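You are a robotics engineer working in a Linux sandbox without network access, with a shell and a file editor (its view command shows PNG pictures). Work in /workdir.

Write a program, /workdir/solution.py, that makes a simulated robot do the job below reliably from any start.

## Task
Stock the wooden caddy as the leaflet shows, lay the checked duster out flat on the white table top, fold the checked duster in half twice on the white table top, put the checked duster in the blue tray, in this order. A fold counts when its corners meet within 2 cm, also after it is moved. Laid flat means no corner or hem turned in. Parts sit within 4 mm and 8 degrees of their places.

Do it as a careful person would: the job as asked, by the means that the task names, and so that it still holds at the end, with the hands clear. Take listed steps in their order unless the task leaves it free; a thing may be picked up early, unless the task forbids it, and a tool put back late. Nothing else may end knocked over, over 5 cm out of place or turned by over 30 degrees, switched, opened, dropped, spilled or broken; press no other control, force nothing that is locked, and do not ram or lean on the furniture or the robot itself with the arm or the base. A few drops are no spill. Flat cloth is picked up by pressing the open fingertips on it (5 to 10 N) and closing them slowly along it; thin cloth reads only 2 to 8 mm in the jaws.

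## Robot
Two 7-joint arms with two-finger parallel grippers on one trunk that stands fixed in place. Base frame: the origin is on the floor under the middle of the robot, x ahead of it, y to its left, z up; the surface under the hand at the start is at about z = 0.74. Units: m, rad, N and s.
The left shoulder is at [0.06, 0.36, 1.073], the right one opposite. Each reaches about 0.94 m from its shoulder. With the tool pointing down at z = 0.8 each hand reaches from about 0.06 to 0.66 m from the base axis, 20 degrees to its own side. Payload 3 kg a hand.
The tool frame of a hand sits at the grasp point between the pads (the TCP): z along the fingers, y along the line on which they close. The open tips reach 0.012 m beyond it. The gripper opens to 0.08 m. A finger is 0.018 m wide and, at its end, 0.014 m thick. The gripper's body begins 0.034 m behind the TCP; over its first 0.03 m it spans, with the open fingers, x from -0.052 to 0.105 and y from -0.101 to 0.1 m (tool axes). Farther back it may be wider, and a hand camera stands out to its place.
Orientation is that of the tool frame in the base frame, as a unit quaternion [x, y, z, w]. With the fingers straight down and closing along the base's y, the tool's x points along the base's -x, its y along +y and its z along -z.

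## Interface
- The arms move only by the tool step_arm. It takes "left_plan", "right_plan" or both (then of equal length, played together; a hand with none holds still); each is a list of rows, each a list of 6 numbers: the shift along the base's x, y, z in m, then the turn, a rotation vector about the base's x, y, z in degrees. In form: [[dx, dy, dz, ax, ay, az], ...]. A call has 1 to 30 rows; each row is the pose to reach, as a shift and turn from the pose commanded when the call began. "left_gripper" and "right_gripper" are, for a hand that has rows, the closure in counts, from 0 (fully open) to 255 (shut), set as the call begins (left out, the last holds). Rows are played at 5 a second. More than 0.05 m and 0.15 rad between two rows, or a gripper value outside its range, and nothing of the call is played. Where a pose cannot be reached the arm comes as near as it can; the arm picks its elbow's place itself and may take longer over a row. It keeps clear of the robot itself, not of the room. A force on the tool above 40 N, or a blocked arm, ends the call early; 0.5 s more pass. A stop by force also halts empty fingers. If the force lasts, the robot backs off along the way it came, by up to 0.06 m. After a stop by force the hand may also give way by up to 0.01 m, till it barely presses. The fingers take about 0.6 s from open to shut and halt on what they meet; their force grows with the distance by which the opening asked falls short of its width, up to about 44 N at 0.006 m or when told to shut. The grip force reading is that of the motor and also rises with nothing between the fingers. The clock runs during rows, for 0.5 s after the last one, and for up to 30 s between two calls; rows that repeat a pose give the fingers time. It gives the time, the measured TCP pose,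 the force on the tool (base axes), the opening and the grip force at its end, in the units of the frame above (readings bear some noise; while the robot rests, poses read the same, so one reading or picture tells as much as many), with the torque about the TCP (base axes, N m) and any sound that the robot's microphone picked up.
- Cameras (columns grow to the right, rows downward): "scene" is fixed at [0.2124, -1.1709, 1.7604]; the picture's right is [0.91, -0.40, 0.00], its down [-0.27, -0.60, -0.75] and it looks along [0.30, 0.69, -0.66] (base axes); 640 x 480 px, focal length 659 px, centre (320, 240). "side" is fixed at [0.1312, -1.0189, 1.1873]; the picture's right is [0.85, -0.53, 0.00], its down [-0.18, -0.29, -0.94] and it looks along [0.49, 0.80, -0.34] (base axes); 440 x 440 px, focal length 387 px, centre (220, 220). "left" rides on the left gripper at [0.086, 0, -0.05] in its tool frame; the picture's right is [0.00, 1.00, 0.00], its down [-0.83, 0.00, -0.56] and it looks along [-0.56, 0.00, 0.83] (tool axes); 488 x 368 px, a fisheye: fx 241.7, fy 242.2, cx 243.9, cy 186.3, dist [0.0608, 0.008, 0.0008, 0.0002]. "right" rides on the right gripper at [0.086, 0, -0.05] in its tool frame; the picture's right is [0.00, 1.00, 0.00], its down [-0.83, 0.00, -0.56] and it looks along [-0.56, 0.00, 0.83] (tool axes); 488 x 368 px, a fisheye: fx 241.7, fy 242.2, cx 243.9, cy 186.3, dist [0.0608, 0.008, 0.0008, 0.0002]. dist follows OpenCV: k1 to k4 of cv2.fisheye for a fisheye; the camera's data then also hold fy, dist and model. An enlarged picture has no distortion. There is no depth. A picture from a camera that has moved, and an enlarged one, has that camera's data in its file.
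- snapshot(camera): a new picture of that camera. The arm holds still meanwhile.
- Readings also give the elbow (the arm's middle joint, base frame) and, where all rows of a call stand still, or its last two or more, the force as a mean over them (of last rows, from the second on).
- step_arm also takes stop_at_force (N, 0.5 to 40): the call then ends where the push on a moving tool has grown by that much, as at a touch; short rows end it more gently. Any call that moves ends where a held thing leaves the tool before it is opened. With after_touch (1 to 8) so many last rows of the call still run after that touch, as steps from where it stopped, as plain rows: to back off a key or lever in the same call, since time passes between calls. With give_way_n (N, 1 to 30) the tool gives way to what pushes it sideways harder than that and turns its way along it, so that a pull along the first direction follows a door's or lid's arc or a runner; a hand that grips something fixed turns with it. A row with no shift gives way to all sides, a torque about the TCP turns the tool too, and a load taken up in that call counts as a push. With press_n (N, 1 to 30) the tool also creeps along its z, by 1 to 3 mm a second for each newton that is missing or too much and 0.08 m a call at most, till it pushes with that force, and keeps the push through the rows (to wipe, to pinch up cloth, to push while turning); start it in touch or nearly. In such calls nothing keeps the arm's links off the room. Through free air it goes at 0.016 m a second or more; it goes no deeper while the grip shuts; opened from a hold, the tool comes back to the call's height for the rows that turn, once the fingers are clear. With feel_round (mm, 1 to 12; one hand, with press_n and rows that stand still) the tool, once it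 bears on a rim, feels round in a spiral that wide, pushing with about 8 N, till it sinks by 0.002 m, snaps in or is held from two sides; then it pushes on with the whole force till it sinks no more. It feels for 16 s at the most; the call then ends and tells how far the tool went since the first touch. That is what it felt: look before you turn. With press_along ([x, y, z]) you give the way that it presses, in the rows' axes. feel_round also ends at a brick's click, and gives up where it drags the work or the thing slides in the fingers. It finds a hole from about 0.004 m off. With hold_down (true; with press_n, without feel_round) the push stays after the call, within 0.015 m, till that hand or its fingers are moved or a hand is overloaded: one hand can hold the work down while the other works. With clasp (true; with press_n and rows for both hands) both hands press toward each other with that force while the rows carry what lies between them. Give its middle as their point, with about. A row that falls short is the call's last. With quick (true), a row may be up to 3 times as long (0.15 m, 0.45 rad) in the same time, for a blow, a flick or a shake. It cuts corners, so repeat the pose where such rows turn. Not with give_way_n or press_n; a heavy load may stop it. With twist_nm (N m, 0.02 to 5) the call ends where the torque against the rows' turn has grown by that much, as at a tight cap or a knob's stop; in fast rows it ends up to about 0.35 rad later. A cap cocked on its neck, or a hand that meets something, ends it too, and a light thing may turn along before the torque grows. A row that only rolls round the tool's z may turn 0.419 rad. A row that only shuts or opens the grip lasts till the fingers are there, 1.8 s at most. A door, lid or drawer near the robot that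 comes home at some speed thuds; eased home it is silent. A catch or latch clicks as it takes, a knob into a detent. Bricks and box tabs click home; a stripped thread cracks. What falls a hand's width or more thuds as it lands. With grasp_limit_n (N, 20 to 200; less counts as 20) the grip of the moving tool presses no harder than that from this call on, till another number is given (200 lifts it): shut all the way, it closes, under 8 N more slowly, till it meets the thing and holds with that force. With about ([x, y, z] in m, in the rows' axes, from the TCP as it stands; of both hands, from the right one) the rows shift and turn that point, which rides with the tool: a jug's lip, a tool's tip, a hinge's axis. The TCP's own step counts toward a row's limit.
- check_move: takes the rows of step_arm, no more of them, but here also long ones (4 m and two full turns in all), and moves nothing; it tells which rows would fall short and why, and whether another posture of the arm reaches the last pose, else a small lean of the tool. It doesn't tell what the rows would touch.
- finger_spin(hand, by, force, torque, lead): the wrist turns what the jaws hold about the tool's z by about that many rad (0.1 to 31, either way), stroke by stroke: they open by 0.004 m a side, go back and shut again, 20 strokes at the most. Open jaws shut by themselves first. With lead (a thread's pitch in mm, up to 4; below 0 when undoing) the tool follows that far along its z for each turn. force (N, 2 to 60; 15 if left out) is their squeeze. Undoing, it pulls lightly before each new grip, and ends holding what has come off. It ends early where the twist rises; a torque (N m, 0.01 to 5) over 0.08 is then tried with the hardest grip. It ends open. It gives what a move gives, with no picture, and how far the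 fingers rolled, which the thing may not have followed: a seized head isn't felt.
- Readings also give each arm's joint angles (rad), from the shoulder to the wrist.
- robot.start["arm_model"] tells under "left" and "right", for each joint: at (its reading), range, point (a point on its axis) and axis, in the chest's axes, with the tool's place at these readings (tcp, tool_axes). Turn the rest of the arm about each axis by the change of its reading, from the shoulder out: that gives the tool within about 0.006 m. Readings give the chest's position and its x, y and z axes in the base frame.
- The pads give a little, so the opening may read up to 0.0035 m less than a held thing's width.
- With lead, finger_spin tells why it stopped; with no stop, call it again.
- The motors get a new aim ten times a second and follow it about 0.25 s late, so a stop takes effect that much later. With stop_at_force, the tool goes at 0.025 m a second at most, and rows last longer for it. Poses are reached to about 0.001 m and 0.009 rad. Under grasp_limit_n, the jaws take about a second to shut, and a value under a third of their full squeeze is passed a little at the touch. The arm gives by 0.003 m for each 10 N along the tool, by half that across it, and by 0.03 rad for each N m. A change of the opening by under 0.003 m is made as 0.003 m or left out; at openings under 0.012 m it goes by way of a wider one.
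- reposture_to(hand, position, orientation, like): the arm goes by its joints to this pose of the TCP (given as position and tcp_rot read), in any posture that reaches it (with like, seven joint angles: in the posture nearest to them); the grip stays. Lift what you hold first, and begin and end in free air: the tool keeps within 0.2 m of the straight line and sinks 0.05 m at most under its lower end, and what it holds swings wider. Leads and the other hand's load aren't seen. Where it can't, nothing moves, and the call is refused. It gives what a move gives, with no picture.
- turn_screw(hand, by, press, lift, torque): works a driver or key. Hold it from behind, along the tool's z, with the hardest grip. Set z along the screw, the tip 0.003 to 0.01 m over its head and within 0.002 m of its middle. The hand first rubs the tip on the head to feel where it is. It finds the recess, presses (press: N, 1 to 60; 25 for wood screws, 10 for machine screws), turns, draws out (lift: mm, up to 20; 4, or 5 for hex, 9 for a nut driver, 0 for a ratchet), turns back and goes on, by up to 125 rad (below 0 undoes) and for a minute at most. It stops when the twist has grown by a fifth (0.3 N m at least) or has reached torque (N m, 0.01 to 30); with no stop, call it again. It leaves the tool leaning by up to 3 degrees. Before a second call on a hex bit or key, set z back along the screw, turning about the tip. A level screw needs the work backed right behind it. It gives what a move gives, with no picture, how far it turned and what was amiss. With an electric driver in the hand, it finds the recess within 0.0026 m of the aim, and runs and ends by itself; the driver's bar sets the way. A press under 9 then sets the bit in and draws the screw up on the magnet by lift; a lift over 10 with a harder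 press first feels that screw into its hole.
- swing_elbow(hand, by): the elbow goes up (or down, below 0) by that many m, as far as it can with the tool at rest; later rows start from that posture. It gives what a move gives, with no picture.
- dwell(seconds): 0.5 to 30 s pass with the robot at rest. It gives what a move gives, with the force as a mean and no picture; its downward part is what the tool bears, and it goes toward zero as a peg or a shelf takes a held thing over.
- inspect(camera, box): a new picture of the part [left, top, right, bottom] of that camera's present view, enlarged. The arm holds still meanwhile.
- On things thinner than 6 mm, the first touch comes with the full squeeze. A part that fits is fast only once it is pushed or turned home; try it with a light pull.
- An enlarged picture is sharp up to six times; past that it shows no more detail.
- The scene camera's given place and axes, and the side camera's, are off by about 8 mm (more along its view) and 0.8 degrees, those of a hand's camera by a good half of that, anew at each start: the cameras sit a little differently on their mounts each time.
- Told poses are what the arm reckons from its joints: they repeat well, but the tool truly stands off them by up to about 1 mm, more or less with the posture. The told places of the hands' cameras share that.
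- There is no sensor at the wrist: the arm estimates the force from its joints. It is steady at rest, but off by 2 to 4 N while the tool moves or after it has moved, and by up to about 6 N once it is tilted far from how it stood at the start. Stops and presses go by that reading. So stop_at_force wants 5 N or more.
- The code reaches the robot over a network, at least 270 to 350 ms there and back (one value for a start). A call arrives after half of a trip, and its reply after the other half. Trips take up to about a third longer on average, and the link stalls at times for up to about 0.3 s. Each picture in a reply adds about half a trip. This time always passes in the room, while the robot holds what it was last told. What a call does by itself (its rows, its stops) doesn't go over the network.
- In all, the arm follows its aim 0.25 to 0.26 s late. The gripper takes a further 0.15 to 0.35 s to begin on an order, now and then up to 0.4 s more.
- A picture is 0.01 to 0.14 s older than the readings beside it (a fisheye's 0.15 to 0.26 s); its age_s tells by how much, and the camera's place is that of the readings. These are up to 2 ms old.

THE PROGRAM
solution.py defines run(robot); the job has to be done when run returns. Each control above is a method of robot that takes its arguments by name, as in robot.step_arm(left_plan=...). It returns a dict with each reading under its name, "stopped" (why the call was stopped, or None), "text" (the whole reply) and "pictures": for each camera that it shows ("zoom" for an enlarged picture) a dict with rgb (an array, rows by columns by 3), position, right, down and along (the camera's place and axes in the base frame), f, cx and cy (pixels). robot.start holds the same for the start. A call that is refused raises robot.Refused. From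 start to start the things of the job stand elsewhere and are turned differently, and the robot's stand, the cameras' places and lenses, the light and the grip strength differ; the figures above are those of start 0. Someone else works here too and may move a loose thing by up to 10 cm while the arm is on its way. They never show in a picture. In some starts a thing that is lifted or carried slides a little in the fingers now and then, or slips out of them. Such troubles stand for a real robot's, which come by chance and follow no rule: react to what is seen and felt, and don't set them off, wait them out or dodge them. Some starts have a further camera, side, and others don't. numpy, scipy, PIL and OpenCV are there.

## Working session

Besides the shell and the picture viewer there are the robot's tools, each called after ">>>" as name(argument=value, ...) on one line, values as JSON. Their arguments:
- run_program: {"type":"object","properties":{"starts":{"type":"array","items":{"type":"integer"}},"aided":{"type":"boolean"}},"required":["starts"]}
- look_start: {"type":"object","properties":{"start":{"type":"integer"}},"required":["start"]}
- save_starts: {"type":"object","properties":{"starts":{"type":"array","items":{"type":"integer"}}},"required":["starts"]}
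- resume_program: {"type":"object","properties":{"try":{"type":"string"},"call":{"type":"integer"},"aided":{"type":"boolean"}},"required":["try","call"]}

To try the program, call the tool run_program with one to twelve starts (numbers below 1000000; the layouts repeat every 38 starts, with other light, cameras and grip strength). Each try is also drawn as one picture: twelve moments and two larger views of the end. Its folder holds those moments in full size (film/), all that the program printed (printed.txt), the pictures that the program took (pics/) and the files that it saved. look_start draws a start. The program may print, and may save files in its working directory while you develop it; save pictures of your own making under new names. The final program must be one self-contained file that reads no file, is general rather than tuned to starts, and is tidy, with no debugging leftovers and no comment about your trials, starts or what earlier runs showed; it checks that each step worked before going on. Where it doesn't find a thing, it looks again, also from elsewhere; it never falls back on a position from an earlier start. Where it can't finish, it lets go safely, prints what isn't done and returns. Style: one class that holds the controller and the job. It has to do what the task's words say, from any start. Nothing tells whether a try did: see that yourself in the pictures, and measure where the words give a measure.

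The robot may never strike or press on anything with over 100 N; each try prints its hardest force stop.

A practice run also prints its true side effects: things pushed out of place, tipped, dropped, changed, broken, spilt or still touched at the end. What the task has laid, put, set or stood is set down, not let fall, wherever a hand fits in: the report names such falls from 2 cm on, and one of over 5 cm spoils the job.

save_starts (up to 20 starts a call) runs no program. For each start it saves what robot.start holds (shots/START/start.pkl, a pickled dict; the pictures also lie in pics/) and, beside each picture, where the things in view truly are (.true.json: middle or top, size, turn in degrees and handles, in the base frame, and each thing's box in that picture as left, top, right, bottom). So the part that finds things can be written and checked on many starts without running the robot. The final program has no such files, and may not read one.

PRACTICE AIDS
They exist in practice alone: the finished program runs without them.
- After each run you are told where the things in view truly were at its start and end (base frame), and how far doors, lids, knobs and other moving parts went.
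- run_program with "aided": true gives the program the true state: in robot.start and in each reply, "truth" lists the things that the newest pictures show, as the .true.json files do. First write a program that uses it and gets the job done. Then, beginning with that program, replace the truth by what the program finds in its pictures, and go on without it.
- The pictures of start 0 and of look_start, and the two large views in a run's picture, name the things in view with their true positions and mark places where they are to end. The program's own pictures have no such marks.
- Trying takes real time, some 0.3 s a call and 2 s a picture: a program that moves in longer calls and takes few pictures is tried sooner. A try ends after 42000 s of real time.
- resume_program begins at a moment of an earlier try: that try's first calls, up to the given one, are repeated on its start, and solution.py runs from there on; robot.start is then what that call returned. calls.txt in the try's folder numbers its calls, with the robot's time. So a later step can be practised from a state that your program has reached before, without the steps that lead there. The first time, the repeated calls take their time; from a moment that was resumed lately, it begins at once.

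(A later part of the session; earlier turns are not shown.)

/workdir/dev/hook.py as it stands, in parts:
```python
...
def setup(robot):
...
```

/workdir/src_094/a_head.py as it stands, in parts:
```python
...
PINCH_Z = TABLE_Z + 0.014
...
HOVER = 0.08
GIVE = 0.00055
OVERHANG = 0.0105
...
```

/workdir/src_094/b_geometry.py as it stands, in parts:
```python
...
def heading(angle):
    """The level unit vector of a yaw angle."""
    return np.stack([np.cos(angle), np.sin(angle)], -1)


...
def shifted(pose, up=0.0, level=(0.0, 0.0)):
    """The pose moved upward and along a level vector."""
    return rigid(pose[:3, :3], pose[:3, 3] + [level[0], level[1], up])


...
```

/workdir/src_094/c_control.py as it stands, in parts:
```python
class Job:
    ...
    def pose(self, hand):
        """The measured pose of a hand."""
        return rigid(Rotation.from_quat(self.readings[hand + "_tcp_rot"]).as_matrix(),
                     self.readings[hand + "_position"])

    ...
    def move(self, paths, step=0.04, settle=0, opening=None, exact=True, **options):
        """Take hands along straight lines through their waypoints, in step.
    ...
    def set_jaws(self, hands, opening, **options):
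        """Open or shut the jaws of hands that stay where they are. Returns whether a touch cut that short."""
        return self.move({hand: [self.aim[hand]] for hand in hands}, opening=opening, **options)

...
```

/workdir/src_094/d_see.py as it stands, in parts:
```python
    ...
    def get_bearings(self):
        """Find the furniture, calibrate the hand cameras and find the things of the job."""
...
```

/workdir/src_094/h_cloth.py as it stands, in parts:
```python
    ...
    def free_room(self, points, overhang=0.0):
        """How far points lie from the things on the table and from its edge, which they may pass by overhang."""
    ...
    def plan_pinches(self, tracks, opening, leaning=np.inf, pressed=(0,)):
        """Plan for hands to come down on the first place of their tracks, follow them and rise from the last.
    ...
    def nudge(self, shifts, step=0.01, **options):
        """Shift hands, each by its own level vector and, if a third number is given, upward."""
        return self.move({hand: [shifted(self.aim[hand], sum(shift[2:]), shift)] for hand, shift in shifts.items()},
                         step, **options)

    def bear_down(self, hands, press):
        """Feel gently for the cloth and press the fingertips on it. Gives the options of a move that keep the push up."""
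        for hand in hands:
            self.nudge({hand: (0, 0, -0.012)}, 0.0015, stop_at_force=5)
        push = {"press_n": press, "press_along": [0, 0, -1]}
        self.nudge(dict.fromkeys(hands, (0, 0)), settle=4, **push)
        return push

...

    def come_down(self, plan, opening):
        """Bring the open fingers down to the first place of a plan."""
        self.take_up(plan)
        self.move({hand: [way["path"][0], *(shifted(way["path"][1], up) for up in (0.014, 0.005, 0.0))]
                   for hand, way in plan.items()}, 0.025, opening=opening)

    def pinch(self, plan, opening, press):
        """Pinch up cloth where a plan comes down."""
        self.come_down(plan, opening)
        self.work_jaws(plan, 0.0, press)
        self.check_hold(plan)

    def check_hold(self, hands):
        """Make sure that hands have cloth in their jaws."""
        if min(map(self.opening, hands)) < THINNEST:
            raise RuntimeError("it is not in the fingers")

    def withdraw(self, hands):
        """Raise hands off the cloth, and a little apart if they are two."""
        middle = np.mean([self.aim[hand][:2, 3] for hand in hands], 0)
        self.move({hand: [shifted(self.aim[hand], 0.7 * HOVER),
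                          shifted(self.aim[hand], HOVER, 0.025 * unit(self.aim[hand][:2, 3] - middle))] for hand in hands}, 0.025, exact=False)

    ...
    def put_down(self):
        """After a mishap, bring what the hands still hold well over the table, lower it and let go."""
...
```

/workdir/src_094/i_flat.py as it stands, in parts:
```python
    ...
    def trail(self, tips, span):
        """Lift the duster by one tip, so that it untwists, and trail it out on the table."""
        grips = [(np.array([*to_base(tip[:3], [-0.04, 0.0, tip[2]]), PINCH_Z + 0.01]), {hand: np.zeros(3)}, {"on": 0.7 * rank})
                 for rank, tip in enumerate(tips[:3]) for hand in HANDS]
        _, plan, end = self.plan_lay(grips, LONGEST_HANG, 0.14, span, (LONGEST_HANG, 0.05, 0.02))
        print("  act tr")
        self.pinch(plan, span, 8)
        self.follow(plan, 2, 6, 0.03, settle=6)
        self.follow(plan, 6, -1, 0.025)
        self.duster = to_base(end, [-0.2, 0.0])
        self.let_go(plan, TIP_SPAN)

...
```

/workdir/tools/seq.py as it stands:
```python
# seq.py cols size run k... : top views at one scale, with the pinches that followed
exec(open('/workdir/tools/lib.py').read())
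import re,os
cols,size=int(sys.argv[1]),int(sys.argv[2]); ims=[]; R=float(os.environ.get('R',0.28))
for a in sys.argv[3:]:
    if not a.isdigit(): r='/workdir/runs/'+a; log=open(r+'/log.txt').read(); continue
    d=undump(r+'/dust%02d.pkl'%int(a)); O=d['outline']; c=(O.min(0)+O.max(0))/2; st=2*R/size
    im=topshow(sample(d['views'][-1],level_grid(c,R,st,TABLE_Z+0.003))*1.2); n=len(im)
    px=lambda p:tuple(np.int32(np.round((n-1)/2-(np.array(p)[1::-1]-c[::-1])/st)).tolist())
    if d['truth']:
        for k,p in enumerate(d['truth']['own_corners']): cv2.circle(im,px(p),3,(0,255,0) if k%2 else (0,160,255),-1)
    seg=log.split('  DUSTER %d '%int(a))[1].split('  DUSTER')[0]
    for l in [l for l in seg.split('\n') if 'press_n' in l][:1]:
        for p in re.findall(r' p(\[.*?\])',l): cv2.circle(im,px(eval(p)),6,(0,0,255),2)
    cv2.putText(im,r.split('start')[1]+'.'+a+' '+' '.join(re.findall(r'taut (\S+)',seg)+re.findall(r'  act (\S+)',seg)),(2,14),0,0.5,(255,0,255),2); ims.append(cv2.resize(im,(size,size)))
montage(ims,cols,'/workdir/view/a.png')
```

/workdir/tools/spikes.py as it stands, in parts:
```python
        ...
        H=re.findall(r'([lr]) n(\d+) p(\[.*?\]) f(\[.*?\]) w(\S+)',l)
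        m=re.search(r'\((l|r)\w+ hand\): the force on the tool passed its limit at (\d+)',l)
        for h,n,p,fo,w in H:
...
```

View /workdir/view/a.png

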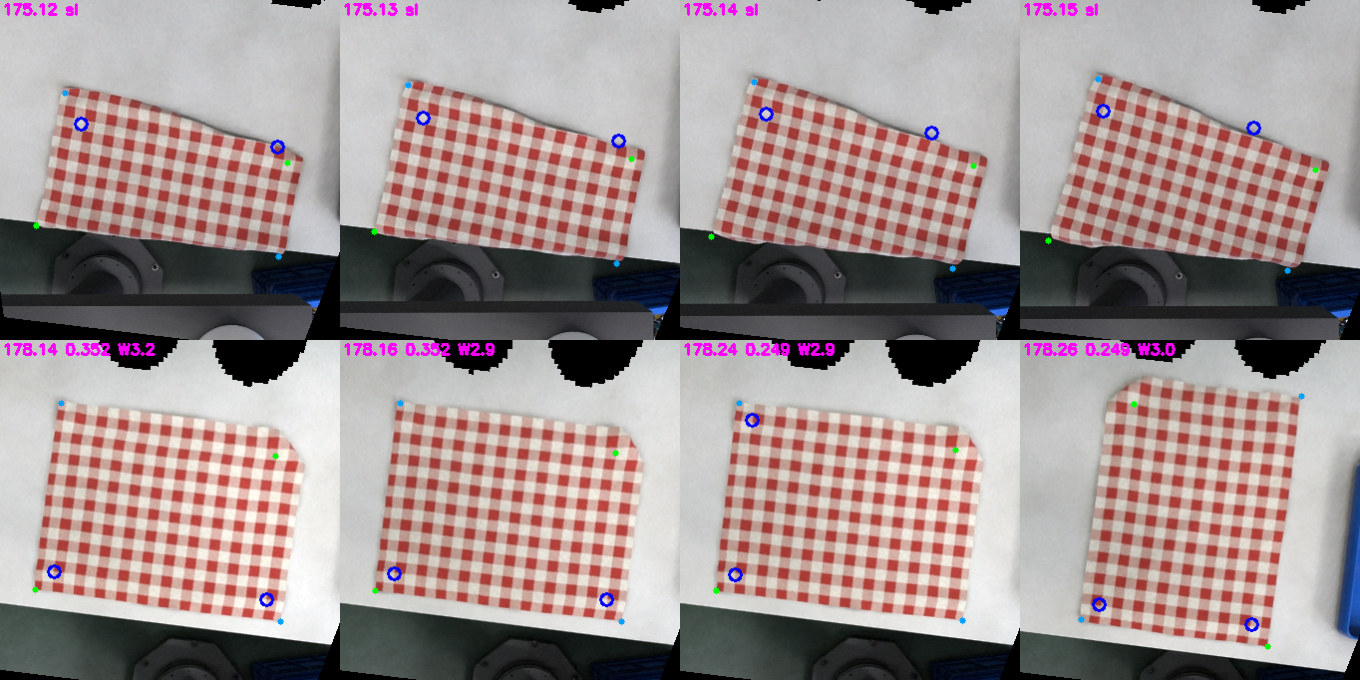

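```bash
cd /workdir && grep -n "^def " src/b_geometry.py | sed 's/def //' | tr '\n' ' '; sed -n '/^def largest_patch/,$p' src/b_geometry.py
```

```text
1:unit(vector): 7:length(vector): 12:heading(angle): 17:bearing(vector): 23:leftward(vector): 28:wrap(angle): 33:at_height(xy, z): 39:to_base(place, points): 47:to_local(place, points): 54:within(place, half, points): 59:rigid(rotation, position): 66:upright(position, yaw=0.0): 71:transform(frame, points): 76:tool_pose(position, yaw=0.0, lean=(0.0, 0.0)): 85:camera_pose(eye, yaw, lean): 91:shifted(pose, up=0.0, level=(0.0, 0.0)): 96:turn_between(first, second): 102:subdivide(paths, step, swing): 119:block(place, half, top, radius=0.0): 124:side_gap(obstacle, points): 130:gap(obstacles, points): 141:rectangle(half): 146:along_sides(corners, count=24): 151:grid(*axes): 156:project(view, points): 168:sight_lines(view, pixels): 180:ground(view): 188:sample(view, points, image=None): 198:level_grid(centre, reach, step, z): 204:lightness(image): 210:blueness(image): 215:tint(image, colour): 227:redness(image): 233:reddish(image): 239:disc(radius): 244:largest_patch(mask, reach): 251:evenly(loop, step): 259:hull_line(outline): 266:line_through(points): 272:crossing(first, second): 277:tips_of(outline): 294:hem_marks(view, outline): 307:stripes_along(view, start, end): 318:hems_of(outline, marks): 331:share_open(outline): 336:holds_of(view, outline, marks, table): 364:sheet_fit(outline, half): 375:corners_of(outline, half): 385:lies_flat(outline, marks, slack): 396:tracks_of(grip, rows): 402:ring_mean(image, inner, outer): 409:circle(centre, radius, count=40): 414:rim(centre, radius, count=40): 420:pose_of(part): 429:middle_of(part): 434:flipped(part): 439:stands(part): 444:hull_of(part, margin=0.003): 452:block_of(part): 459:hull_of_block(obstacle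, margin=0.003): 466:covered(view, hulls): 475:outline_match(views, silhouettes, parts): 485:edge_ways(image): 493:ridge_match(views, ways, spools): 511:best_place(rate, places, step, finest, size): 526:fit_edges(view, strokes, pose, freedom, reaches=(6, 4, 2.5, 2)): def largest_patch(mask, reach):
    """The rows and columns of the border of a mask's largest patch, gaps of a reach (in pixels) closed."""
    borders, _ = cv2.findContours(cv2.morphologyEx(mask, cv2.MORPH_CLOSE, disc(reach)), cv2.RETR_EXTERNAL,
                                  cv2.CHAIN_APPROX_NONE)
    return tuple(max(borders, key=cv2.contourArea, default=np.zeros((0, 1, 2), int))[::-1, 0, ::-1].T)


def evenly(loop, step):
    """Points a step apart along a closed line, slightly smoothed."""
    loop = ndimage.gaussian_filter1d(loop, 1.5, axis=0, mode="wrap")
    loop = np.vstack([loop, loop[:1]])
    run = np.r_[0.0, np.cumsum(length(np.diff(loop, axis=0)))]
    return np.transpose([np.interp(np.arange(0, run[-1], step), run, axis) for axis in loop.T])


def hull_line(outline):
    """The outline with its bays bridged."""
    hull = outline[cv2.convexHull(np.float32(outline), returnPoints=False)[:, 0]]
    return np.vstack([np.linspace(start, end, 1 + int(length(end - start) / 0.002), endpoint=False)
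                      for start, end in zip(hull, np.roll(hull, -1, 0))])


def line_through(points):
    """The middle of points and the way, from the first toward the last, of the line that fits them best."""
    way = np.linalg.svd(points - points.mean(0), full_matrices=False)[2][0]
    return points.mean(0), way * np.sign(way @ (points[-1] - points[0]))


def crossing(first, second):
    """Where two level lines, each a point and a way, meet."""
    return first[0] + first[1] * np.linalg.lstsq(np.c_[first[1], -second[1]], second[0] - first[0], rcond=None)[0][0]


def tips_of(outline):
    """The tips of an outline, as rows of x, y, the yaw that each points to and its angle.

    A tip with square sides is taken to be where they meet, for a cream check there is not in the outline.
    """
    ahead, behind = (unit(np.roll(outline, -reach, 0) - outline) for reach in (25, -25))
    angles, tips = (bearing(behind) - bearing(ahead)) % (2 * np.pi), []
    for k in np.flatnonzero((angles == ndimage.minimum_filter1d(angles, 51, mode="wrap")) & (angles < 2.35)):
        sides = [line_through(outline[(k + way * np.arange(9, 42)) % len(outline)]) for way in (1, -1)]
        corner, cosine = crossing(*sides), sides[0][1] @ sides[1][1]
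        if abs(cosine) < 0.4 and length(corner - outline[k]) < 0.02:
            tips.append([*corner, bearing(-sides[0][1] - sides[1][1]), np.arccos(cosine)])
        else:
            tips.append([*outline[k], bearing(-ahead[k] - behind[k]), angles[k]])
    return np.reshape(tips, (-1, 4))


def hem_marks(view, outline):
    """Along an outline: about 1 on a red hem, -1 on a cream one, and unsteady on a fold.

    The first stripe runs along every hem at the same distance from it.
    """
    ways = ndimage.uniform_filter1d(np.roll(outline, -9, 0) - np.roll(outline, 9, 0), 9, axis=0, mode="wrap")
    places = np.c_[ndimage.uniform_filter1d(outline, 17, axis=0, mode="wrap"), bearing(ways)]
    patch = CHECK * grid(np.arange(-3.5, 4) / 8, np.arange(1, 13) / 12)
    points = at_height(to_base(places[:, None], patch), TABLE_Z + 0.004)
    tones = np.nan_to_num(sample(view, points, redness(view["image"])))
    return (tones * np.cos(2 * np.pi * (patch[:, 1] - HEM_STRIPE) / CHECK)).mean(1) / (0.45 * tones.std() + 1e-6)


def stripes_along(view, start, end):
    """The duster's stripes about a line, as a complex number.

    Its size, up to about 1, tells how well they run along the line, and its angle where a red one lies to the left.
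    """
    offsets = CHECK * np.arange(-7.5, 8) / 8
    points = np.linspace(start, end, 40) + offsets[:, None, None] * unit(leftward(end - start))
    tones = np.nan_to_num(redness(sample(view, at_height(points, TABLE_Z + 0.004))))
    return (tones.mean(1) * np.exp(2j * np.pi * offsets / CHECK)).mean() / (0.45 * tones.std() + 1e-6)


def hems_of(outline, marks):
    """The stretches of hem in an outline: their points, and at which of their two ends they meet another squarely."""
    kinds = np.round(ndimage.median_filter(marks, 21, mode="wrap")).clip(-1, 1)
    square, cut = np.zeros(len(outline), bool), 0
    for tip in tips_of(outline):
        cut = length(outline - tip[:2]).argmin()
        sides = (cut + np.outer([1, -1], np.arange(30))) % len(outline)
        kinds[sides[:, :15]], kinds[cut] = kinds[sides[:, 15:16]], 0
        square[sides[:, 1]] = abs(tip[3] - np.pi / 2) < 0.45 and np.abs(marks[sides[:, 14:]].mean(1)).min() > 0.55
    runs = [list(run) for kind, run in itertools.groupby(np.roll(np.arange(len(outline)), -cut), kinds.item) if kind]
    return [(outline[run], square[[run[0], run[-1]]]) for run in runs]


def share_open(outline):
    """The share of the whole duster that an outline takes in."""
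    return cv2.contourArea(np.float32(outline)) / np.prod(2 * DUSTER_HALF)


def holds_of(view, outline, marks, table):
    """Ways to take cloth with two hands, so that it hangs more open: by a hem, the more of it the better, or by tips."""
    holds = []
    opened = share_open(outline) > 0.7 and within(table, TABLE_HALF + 0.002, outline).mean() > 0.9
    for points, square in hems_of(outline, marks):
        run = length(np.diff(points[::5], axis=0)).sum() + 0.014
        overhangs = ~within(table, TABLE_HALF - 0.008, points[[0, -1]])
        whole, square = np.abs(run - 2 * DUSTER_HALF).min() < 0.018 or overhangs.sum() == 1, square | (overhangs > overhangs[::-1])
        merit, square = 0.3 + 2.5 * run + 0.6 * square.sum() + 0.5 * whole, square & (whole or not square.all())
        spare = length(points[0] - points[-1]) - NARROWEST - INSET * square.sum()
        insets = np.where(square, INSET, min(spare / max(2 - square.sum(), 1), 0.055))
        if spare > 0 and insets.min() > 0.006 and not overhangs.all():
            ends = [way[int(inset / 0.002) - 2:][:16] for way, inset in zip((points, points[::-1]), insets)]
            spots = [end[0] + side * INSET * unit(leftward(end[-1] - end[0])) for end, side in zip(ends, (1, -1))]
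            hang = np.interp(run, [0.3, 0.33, 0.34, 0.4], [0.365, 0.365, 0.29, 0.265])
            holds.append(Hold(merit, np.array(spots), hang, opened and run > 0.295))
    for pair in itertools.combinations(tips_of(outline), 2):
        spots = np.array([to_base(tip[:3], [-0.04, 0.0]) for tip in pair])
        aside = (outline - pair[0][:2]) @ unit(leftward(pair[1] - pair[0]))
        span, overlap = length(spots[0] - spots[1]), min(aside.max(), -aside.min())
        if span > NARROWEST + overlap:
            weave = max(abs(stripes_along(view, *np.linspace(pair[0][:2], end, 7)[[1, -2]]))
                        for end in pair[1][:2] + np.outer([-0.05, 0.0, 0.05], leftward(pair[1] - pair[0])))
            merit = 1.25 + span - 0.2 * (pair[0][3] + pair[1][3]) - 2.5 * overlap + 0.7 * weave
            holds.append(Hold(merit, spots, np.interp(span, [0.27, 0.3, 0.42], [0.36, 0.28, 0.25]), False))
    return holds


def sheet_fit(outline, half):
    """The place at which a rectangle of these half sides covers an outline and runs along most of it."""
    def rate(places, step):
        beyond = (np.abs(to_local(places[:, None], outline[::4])) - half).max(-1) / (step + 0.004)
        return np.exp(-beyond ** 2) - (beyond > 1)

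    offsets = np.linspace(-0.05, 0.05, 11)
    places = grid(offsets, offsets, np.arange(0, np.pi, 0.05)) + [*(outline.min(0) + outline.max(0)) / 2, 0]
    return best_place(rate, places, 0.01, 0.001, length(half))[0]


def corners_of(outline, half):
    """The corners, anticlockwise, at which the four sides of a sheet meet; its first side spans half[0] twice."""
    outline = hull_line(outline)
    local = to_local(sheet_fit(outline, half), outline)
    local = (local - local.min(0)) / np.ptp(local, axis=0) - 0.5
    sides = [line_through(outline[(local @ way > 0) & (np.abs(local @ leftward(way)) < 0.8 * (local @ way))])
             for way in heading(np.arange(4) * np.pi / 2)]
    return np.array([crossing(sides[k], sides[k - 3]) for k in range(4)])


def lies_flat(outline, marks, slack):
    """Whether an outline is four whole, straight hems with their corners, give or take slack."""
    corners = corners_of(outline, DUSTER_HALF)
    excess = length(corners - np.roll(corners, -1, 0)) - np.tile(2 * DUSTER_HALF, 2)
    ways = outline - along_sides(corners, 14)[:, None]
    misses, marks = length(ways).min(1), marks[length(ways).argmin(1)].reshape(-1, 4)[1:-1]
    print("  lies", np.round(np.r_[excess, misses[:4].max(), misses[4:-4].max()] * 1000), marks.mean(0).round(2))
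    return (np.abs(excess - 0.002).max() < 0.012 + slack and misses.max() < 0.012 + slack / 4
            and (marks.mean(0)[:2] * marks.mean(0)[2:]).max() < -0.4)


def tracks_of(grip, rows):
    """Each hand's rows of x, y, yaw and z, as a grip (each hand's place in it) goes along rows."""
    return {hand: np.c_[to_base(rows[:, :3], place[:2]), rows[:, 2] + place[2], rows[:, 3]]
            for hand, place in grip.items()}


def ring_mean(image, inner, outer):
    """At each pixel, the mean of an image between two radii (in pixels)."""
    distance = length(level_grid((0, 0), outer + 1, 1, 0))
    ring = np.clip(np.minimum(outer - distance, distance - inner) + 0.5, 0, 1)
    return cv2.filter2D(image, -1, ring / ring.sum())


def circle(centre, radius, count=40):
    """Points on a level circle."""
    return np.asarray(centre) + at_height(radius * heading(np.linspace(0, 2 * np.pi, count, endpoint=False)), 0.0)


def rim(centre, radius, count=40):
    """Short strokes (pairs of points) along a level circle."""
    points = circle(centre, radius, count)
    return np.stack([points, points + 0.01 * at_height(leftward(points - centre), 0.0)], 1)


def pose_of(part):
    """The pose of a part (or of many), with z along its axis and y level."""
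    axis = unit(part.axis)
    across = at_height(leftward(heading(bearing(axis))), 0.0)
    pose = np.tile(np.eye(4), (*axis.shape[:-1], 1, 1))
    pose[..., :3, :] = np.stack([np.cross(across, axis), across, axis, part.spot], -1)
    return pose


def middle_of(part):
    """The middle of a part."""
    return part.spot + unit(part.axis) * part.shape.height / 2


def flipped(part):
    """A part turned end over end."""
    return part._replace(spot=2 * middle_of(part) - part.spot, axis=-unit(part.axis))


def stands(part):
    """Whether a part stands upright on the table."""
    return part.axis[2] > 0.99 and part.spot[2] < TABLE_Z + 0.002


def hull_of(part, margin=0.003):
    """Points that span a part (or each of many)."""
    points = np.vstack([circle([0, 0, up + np.sign(up - 0.01) * margin], radius + margin, 24)
                        for radius, up in part.shape.rims])
    pose = pose_of(part)
    return points @ np.swapaxes(pose[..., :3, :3], -1, -2) + pose[..., None, :3, 3]


def block_of(part):
    """A part as an obstacle."""
    rise, level, (_, radius, _, height, *_) = abs(part.axis[2]), length(part.axis[:2]), part.shape
    return block([*middle_of(part)[:2], bearing(part.axis)], (level * height / 2, (1 - rise) * radius),
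                 middle_of(part)[2] + rise * height / 2 + level * radius, rise * radius)


def hull_of_block(obstacle, margin=0.003):
    """Points that span what stands of an obstacle above the table."""
    rounded = circle([0, 0, 0], obstacle[5] + margin, 12)[:, :2]
    outline = to_base(obstacle[:3], np.concatenate(along_sides(rectangle(obstacle[3:5]), 6)[:, None] + rounded))
    return np.vstack([at_height(outline, TABLE_Z), at_height(outline, obstacle[6] + margin)])


def covered(view, hulls):
    """The pixels of a view that convex bodies, each given by points, take up."""
    mask = np.zeros(view["image"].shape[:2], np.uint8)
    for points in hulls:
        pixels = np.clip(np.round(project(view, points)), -5000, 5000).astype(np.int32)
        cv2.fillConvexPoly(mask, cv2.convexHull(pixels), 1)
    return mask > 0


def outline_match(views, silhouettes, parts):
    """Up to 1 for each of many parts: how well its outlines fill the silhouettes of views."""
    total, hulls = np.zeros(len(parts.spot)), hull_of(parts, 0.0)
    for view, layer in zip(views, silhouettes):
        for k, outline in enumerate(np.int32(4 * project(view, hulls) - 6)):
            mask = cv2.fillConvexPoly(np.zeros(layer.shape, np.uint8), cv2.convexHull(outline), 1, shift=4)
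            total[k] += layer[mask > 0].sum()
    return total / max(sum(layer[layer > 0].sum() for layer in silhouettes), 1)


def edge_ways(image):
    """At each pixel, a vector at twice the angle of the edges about it, and as long (up to 1) as they are clear."""
    down, right = np.gradient(cv2.GaussianBlur(np.log(image.mean(-1) + 20), (0, 0), 2))
    down, right = (slope - cv2.GaussianBlur(slope, (0, 0), 6) for slope in (down, right))
    sums = cv2.GaussianBlur(np.dstack([down ** 2 - right ** 2, -2 * down * right, down ** 2 + right ** 2]), (0, 0), 2)
    return np.nan_to_num(sums[..., :2] / (sums[..., 2:] + 2e-5))


def ridge_match(views, ways, spools):
    """Up to 1 for each of many spools: how well its ridges, rims and bore run along the edges of views."""
    strokes = np.vstack([rim([0, 0, up], SPOOL.radius - 0.002, 20) for up in np.linspace(0.003, 0.041, 7)])
    normals = at_height(unit(strokes[:, 0, :2]), 0.0)
    for up, radius in itertools.product((0.0, SPOOL.height), (SPOOL.radius, SPOOL.bore)):
        strokes = np.vstack([strokes, rim([0, 0, up], radius, 20)])
        normals = np.vstack([normals, np.tile([0.0, 0.0, np.sign(up - 0.01)], (20, 1))])
    pose, total, weight = pose_of(spools), 0.0, 0.0
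    strokes = np.einsum("nij,mkj->nmki", pose[:, :3, :3], strokes) + pose[:, None, None, :3, 3]
    normals = np.einsum("nij,mj->nmi", pose[:, :3, :3], normals)
    for view, layer in zip(views, ways):
        facing = np.clip(3 * (unit(view["frame"][:3, 3] - strokes[:, :, 0]) * normals).sum(-1), 0, 1)
        doubled = heading(2 * bearing(np.diff(project(view, strokes), axis=2)[:, :, 0]))
        total += (facing * np.nansum(sample(view, strokes[:, :, 0], layer) * doubled, -1)).sum(1)
        weight += facing.sum(1)
    return total / weight


def best_place(rate, places, step, finest, size):
    """Search from places, about step apart, for the one that rate(places, step) likes best.

    rate gives a row of marks for each place. Gives the place and its marks.
    """
    while True:
        marks = rate(places, step)
        order = np.argsort(-marks.sum(1))
        if step < finest:
            return places[order[0]], marks[order[0]]
        step /= 1.6
        nearby = grid(*[np.linspace(-step, step, 4)] * 3) / [1, 1, size]
        places = (places[order[:16], None] + nearby).reshape(-1, 3)


def fit_edges(view, strokes, pose, freedom, reaches=(6, 4, 2.5, 2)):
    """Move a body till its edges, given as strokes in its own frame, lie on those of a view.

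    freedom tells how far it may shift along and turn about its own axes; reaches are in pixels.
    Gives its pose and the share of the strokes in sight that lie on an edge.
    """
    image, free = view["image"] - 0.55 * view["image"].mean(-1, keepdims=True), np.flatnonzero(freedom)

    def posed(amounts):
        change = np.zeros(6)
        change[free] = amounts * np.asarray(freedom)[free]
        return pose @ rigid(Rotation.from_rotvec(change[3:]).as_matrix(), change[:3])

    def misses(amounts, points, edges, normals):
        return np.r_[((project(view, transform(posed(amounts), points)) - edges) * normals).sum(1), 0.3 * amounts]

    amounts = np.zeros(len(free))
    for reach in reaches:
        pixels, ticks = project(view, transform(posed(amounts), strokes)), np.arange(-reach, reach + 0.1, 0.25)
        normals = unit(leftward(pixels[:, 1] - pixels[:, 0]))
        ahead, behind = (cv2.remap(image, np.float32(pixels[:, :1] + (ticks + way)[:, None] * normals[:, None]),
                                   None, cv2.INTER_LINEAR, borderValue=(np.nan,) * 4) for way in (1.0, -1.0))
        steps = length(ahead - behind)
        seen, steps = np.isfinite(steps).all(1), np.nan_to_num(steps)
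        peaks = ticks[steps.argmax(1)]
        weights = np.maximum(steps - 0.7 * steps.max(1, keepdims=True), 0) * (np.abs(ticks - peaks[:, None]) < 1.6)
        edges = pixels[:, 0] + (weights @ ticks / (weights.sum(1) + 1e-9))[:, None] * normals
        clear = seen & (steps.max(1) > 3.5) & (np.abs(peaks) < reach)
        best = least_squares(misses, amounts, args=(strokes[clear, 0], edges[clear], normals[clear]),
                             loss="cauchy", f_scale=reach / 8, max_nfev=20)
        amounts = best.x
    return posed(amounts), (np.abs(best.fun[:clear.sum()]) < 0.7).sum() / max(seen.sum(), 0.3 * len(strokes))
```

```bash
cd /workdir && R=0.28 python3 tools/seq.py 5 280 094_start175 17 18 19 21 22 094_start168 6 7 8 9 10 094_start181 6 7 9 10 11
```

```text
(no output)
```

View /workdir/view/a.png

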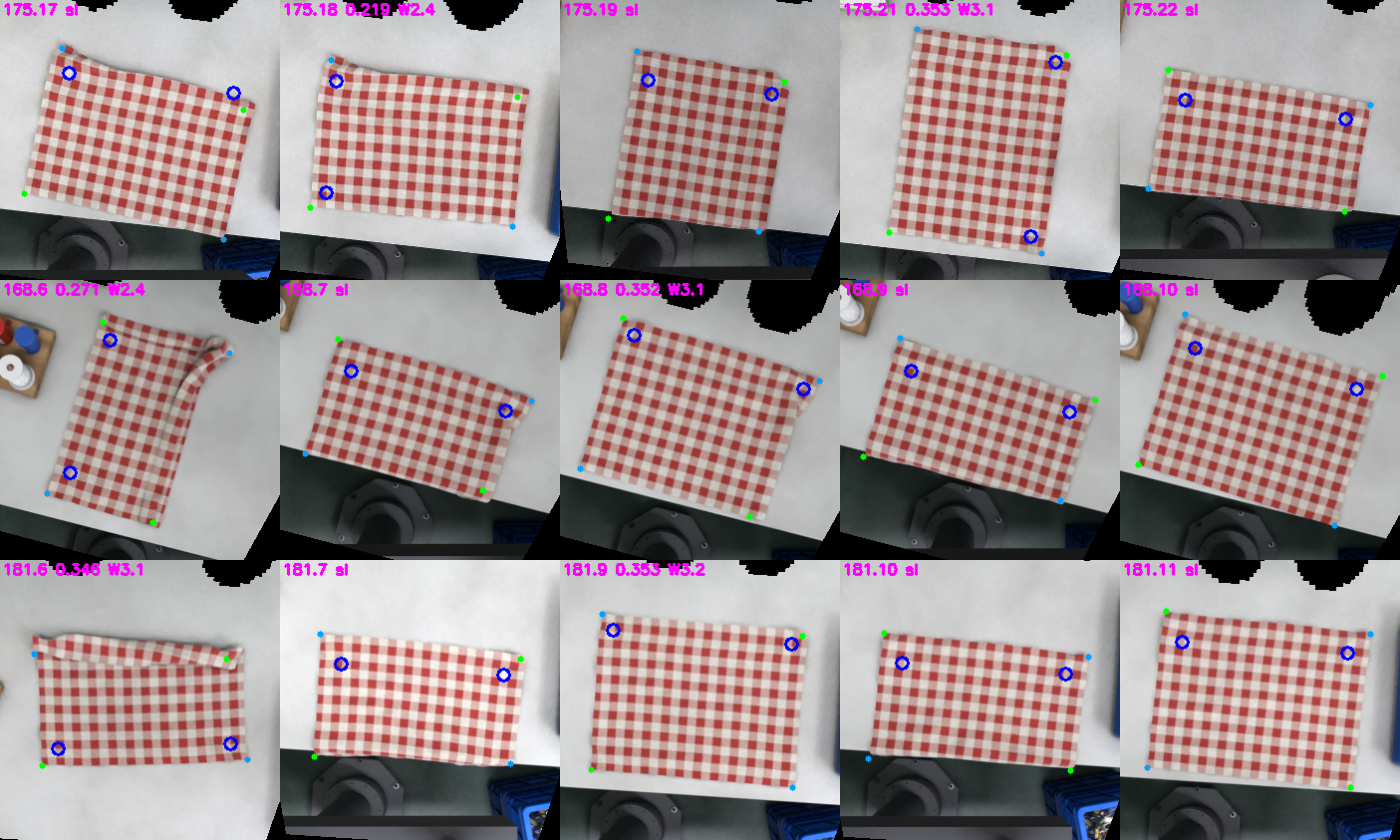

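```bash
cd /workdir && python3 - <<'EOF'
import re
def sub(f,a,b):
    s=open(f).read(); assert s.count(a)==1,(f,a,s.count(a)); open(f,'w').write(s.replace(a,b))
def between(f,a,b,new):
    s=open(f).read(); i=s.index(a); j=s.index(b,i); open(f,'w').write(s[:i]+new+s[j:])
open('tools/ed.py','w').write('''def sub(f,a,b):
    f='/workdir/'+f; s=open(f).read(); assert s.count(a)==1,(f,a,s.count(a)); open(f,'w').write(s.replace(a,b))
def between(f,a,b,new):
    f='/workdir/'+f; s=open(f).read(); i=s.index(a); j=s.index(b,i) if b else len(s); open(f,'w').write(s[:i]+new+s[j:])
''')
between('src/h_cloth.py','    def bear_down','    def come_down','''    def bear_down(self, hands):
        """Feel gently for the cloth and press the fingertips on it."""
        for hand in hands:
            self.nudge({hand: (0, 0, -0.012)}, 0.0015, stop_at_force=5)
        for _ in range(2):
            self.nudge({hand: (0, 0, GIVE * (self.readings[hand + "_contact_force"][2] - PRESS)) for hand in hands}, settle=2)

    def ease_off(self, hands):
        """Take the push off the fingertips."""
        self.nudge(dict.fromkeys(hands, (0, 0, 0.009)), 0.02, settle=2)
        self.aim.update({hand: self.pose(hand) for hand in hands})

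    def slide(self, plan, opening):
        """Press the fingertips on the duster and slide it as planned: slowly, for a finger on the bare table would jam."""
        self.come_down(plan, opening)
        self.bear_down(plan)
        if self.move({hand: [shifted(pose, self.aim[hand][2, 3] - pose[2, 3]) for pose in way["path"][2:-1]]
                   for hand, way in plan.items()}, 0.004, stop_at_force=10): print("Trouble slide stopped")
        self.ease_off(plan)
        self.withdraw(plan)

''')
between('src/h_cloth.py','    def pinch(','    def check_hold','''    def pinch(self, plan, opening):
        """Pinch up cloth where a plan comes down."""
        self.come_down(plan, opening)
        self.bear_down(plan)
        if self.set_jaws(plan, 0.0, grasp_limit_n=200, stop_at_force=30):
            self.set_jaws(plan, 0.0)
        self.ease_off(plan)
        self.check_hold(plan)

''')
s=open('src/i_flat.py').read().replace('self.pinch(plan, span, 8)','self.pinch(plan, span)'); open('src/i_flat.py','w').write(s)
sub('src/a_head.py','GIVE = 0.00055','PRESS, GIVE = 8.5, 0.00038')
EOF
cat > dev/p1.py <<'EOF'
def run(robot):
    global PRESS_REACH
    PRESS_REACH=0.2
    import re
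    job=setup(robot); job.get_bearings()
    F=lambda h:np.round(job.readings[h+'_contact_force'],1).tolist()
    order=job.order; peak=[0]
    def o(c,**a):
        r=order(c,**a); m=re.search(r'limit at (\d+)',r.get('stopped') or '')
        if m: peak[0]=max(peak[0],int(m[1]))
        return r
    job.order=o
    for hand,reach in (('right',0.7),('right',0.56),('left',0.5),('right',0.46),('right',0.39),('right',0.33)):
        S=job.arms[hand]['points'][0,:2]; A=np.arange(-1.2,1.2,0.03); P=S+reach*heading(A)
        room=np.minimum(job.free_room(P,0.02),job.free_room(S+(reach+0.06)*heading(A),0.02)); k=room.argmax()
        plan=room[k]>0.035 and job.plan_pinches({hand:np.array([[*P[k],A[k],PINCH_Z+0.008],[*P[k]+0.06*heading(A[k]),A[k],PINCH_Z+0.008]])},0.042,pressed=(0,1))
        if not plan: print('X no plan',hand,reach); continue
        for act,span in ((job.slide,0.02),(job.pinch,0.042)):
            print('X',hand,reach,act.__name__)
            try: act(plan,span)
            except RuntimeError as e: print('X',e); job.put_down()
            if peak[0]>60: print('X abort',peak); return
EOF
tools/build.sh dev/hook.py dev/p1.py
```

```text
(no output)
```

>>> run_program(starts=[183])

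```text
start 183: the program ran to its end; ended at 227 s after 123 calls; force stops 6, the hardest at 96 N; side effects: none; picture: runs/096_start183/film.png
truly, at the start (base frame, m): wooden caddy middle [0.656, 0.221, 0.78], turned -89.0 degrees; white sleeving spool middle [0.529, 0.233, 0.762], turned 47.0 degrees; red sleeving spool middle [0.466, 0.352, 0.762], turned 154.0 degrees; yellow sleeving spool middle [0.58, -0.039, 0.762], turned -110.0 degrees; green sleeving spool middle [0.426, 0.237, 0.762], turned -36.0 degrees; blue terminal pot middle [0.612, 0.44, 0.764], turned -14.0 degrees; red terminal pot middle [0.386, 0.163, 0.764], turned 37.0 degrees; yellow terminal pot middle [0.466, 0.528, 0.764], turned -24.0 degrees; amber tape roll middle [0.541, 0.494, 0.749], turned -8.0 degrees; amber tape roll middle [0.688, 0.467, 0.749], turned 96.0 degrees; amber tape roll middle [0.777, 0.474, 0.749], turned 157.0 degrees; checked duster middle [0.552, -0.142, 0.773], its own corners [[0.427, -0.084, 0.741], [0.53, -0.147, 0.741], [0.635, -0.197, 0.741], [0.543, -0.17, 0.741]], 14% lying open; white table top top [0.656, -0.132, 0.74], turned -95.0 degrees; tray top [0.491, -0.487, 0.744], turned -104.0 degrees
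truly, at the end (base frame, m): wooden caddy middle [0.656, 0.221, 0.78], turned -89.0 degrees; white sleeving spool middle [0.529, 0.233, 0.762], turned 47.0 degrees; red sleeving spool middle [0.466, 0.352, 0.762], turned 154.0 degrees; yellow sleeving spool middle [0.58, -0.039, 0.762], turned -110.0 degrees; green sleeving spool middle [0.426, 0.237, 0.762], turned -36.0 degrees; blue terminal pot middle [0.612, 0.44, 0.764], turned -14.0 degrees; red terminal pot middle [0.386, 0.163, 0.764], turned 37.0 degrees; yellow terminal pot middle [0.466, 0.528, 0.764], turned -24.0 degrees; amber tape roll middle [0.541, 0.494, 0.749], turned -8.0 degrees; amber tape roll middle [0.688, 0.467, 0.749], turned 96.0 degrees; amber tape roll middle [0.777, 0.474, 0.749], turned 157.0 degrees; checked duster middle [0.552, -0.142, 0.773], its own corners [[0.427, -0.084, 0.741], [0.53, -0.147, 0.741], [0.635, -0.197, 0.741], [0.543, -0.17, 0.741]], 14% lying open; white table top top [0.656, -0.132, 0.74], turned -95.0 degrees; tray top [0.491, -0.487, 0.744], turned -104.0 degrees; blue tray middle [0.491, -0.487, 0.757], turned -104.0 degrees
```

```bash
cd /workdir && sed -n '/^X/,$p' runs/096_start183/log.txt | grep "^X\|stop_at_force\|Trouble\|limit" | grep -v " n9 " | sed 's/the force on the tool//; s/(the readings.*//; s/; the comm.*//' | cut -c1-200
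```

```text
X right 0.7 slide
#48 86.1/59 step  r n15 p[0.7604, -0.297, 0.7524] f[-0.6, 1.1, 1.4] w0.0202  stop_at_force stopped in row 3 (right hand):  changed by as much as was asked
Trouble slide stopped
X right 0.7 pinch
#56 100.5/66 step  r n1 p[0.7575, -0.2949, 0.7524] f[-1.0, 3.1, 8.0] w0.0  stop_at_force 
X it is not in the fingers
X right 0.56 slide
#66 120.3/77 step  r n16 p[0.4469, 0.0467, 0.7521] f[-0.1, -0.7, 1.9] w0.02  stop_at_force stopped in row 2 (right hand):  passed its limit at 40 N 
Trouble slide stopped
X right 0.56 pinch
#74 134.8/84 step  r n1 p[0.4454, 0.0463, 0.7523] f[-5.1, -1.2, 8.2] w0.0  stop_at_force 
X it is not in the fingers
X left 0.5 slide
#84 156.7/96 step  l n15 p[0.4754, 0.0753, 0.7524] f[-1.9, -1.9, 1.3] w0.0196  stop_at_force stopped in row 3 (left hand):  passed its limit at 47 N 
Trouble slide stopped
X left 0.5 pinch
#92 170.4/103 step  l n1 p[0.4725, 0.0781, 0.7524] f[-0.4, -1.4, 0.2] w0.0  stop_at_force stopped in row 1 (left hand):  passed its limit at 40 N 
X it is not in the fingers
X right 0.46 slide
#103 191.6/115 step  r n16 p[0.3882, -0.6845, 0.7523] f[-0.6, 0.6, 0.9] w0.0198  stop_at_force stopped in row 3 (right hand):  passed its limit at 51 N 
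Trouble slide stopped
X right 0.46 pinch
#111 205.3/123 step  r n1 p[0.3872, -0.6831, 0.7525] f[-0.3, 1.3, 0.1] w0.0099  stop_at_force stopped in row 1 (right hand):  passed its limit at 40 N 
X it is not in the fingers
X right 0.39 slide
#121 223.7/135 step  r n16 p[0.3232, -0.653, 0.7523] f[-0.5, 0.3, -0.2] w0.0202  stop_at_force stopped in row 3 (right hand):  passed its limit at 96 N 
Trouble slide stopped
X abort [96]
```

```bash
cd /workdir && python3 - <<'EOF'
import re,glob,numpy as np
for pat in ('runs/09[2-4]*','runs/09[56]*'):
  for f in sorted(glob.glob(pat+'/log.txt')):
    txt=open(f).read(); txt=txt.split('STAGE stocked')[-1] if 'stocked' in txt or '094' not in f else ''
    Z={'l':[],'r':[]}
    for l in txt.split('\n'):
        H=re.findall(r'([lr]) n(\d+) p(\[.*?\]) f(\[.*?\]) w(\S+)',l)
        if 'stop_at_force stopped' in l and len(H)==1 and H[0][1] in('8','9','10'):
            z=eval(H[0][2])[2]
            if z<0.76: Z[H[0][0]].append(round((z-0.75)*1e4))
    print(f.split('/')[1],*[h+str(sorted(Z[h])[:9]).replace(', ',' ') for h in Z])
EOF
```

```text
092_start148 l[62] r[]
093_start148 l[65] r[]
094_start154 l[] r[]
094_start160 l[25 40 41 42 61 61 62 69 71] r[43 46 47 49 49 51 57]
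094_start163 l[] r[]
094_start168 l[38 39 40 41 42 43 45 47 52] r[42 43 43 44 45 45 47 53 61]
094_start175 l[41 41 42 42 42 43 43 44 44] r[19 23 37 37 38 39 39 42 43]
094_start177 l[] r[]
094_start178 l[44 44 45 46 46 46 47 47 47] r[36 36 36 37 37 38 38 38 38]
094_start180 l[34 35 35 38 39 42 57 97] r[34 34 38 43 43 45 67 75]
094_start181 l[38 39 39 39 40 40 40 41 41] r[37 38 39 39 41 41 42 46 48]
094_start183 l[39 39 41 44 46 49 55 57 61] r[37 40 40 41 47 49 49 51 57]
094_start185 l[33 36 44 47 51 61 63 72 81] r[22 41 41 43 47 52 55 56 75]
094_start189 l[42 44 45 46 47 48 48 51 55] r[24 24 25 37 42 42 43 43 44]
095_start175 l[24 38] r[19 20 24]
095_start183 l[22 38] r[22 23 24 24 25]
096_start183 l[22 23] r[22 23 23 24 24 26]
```

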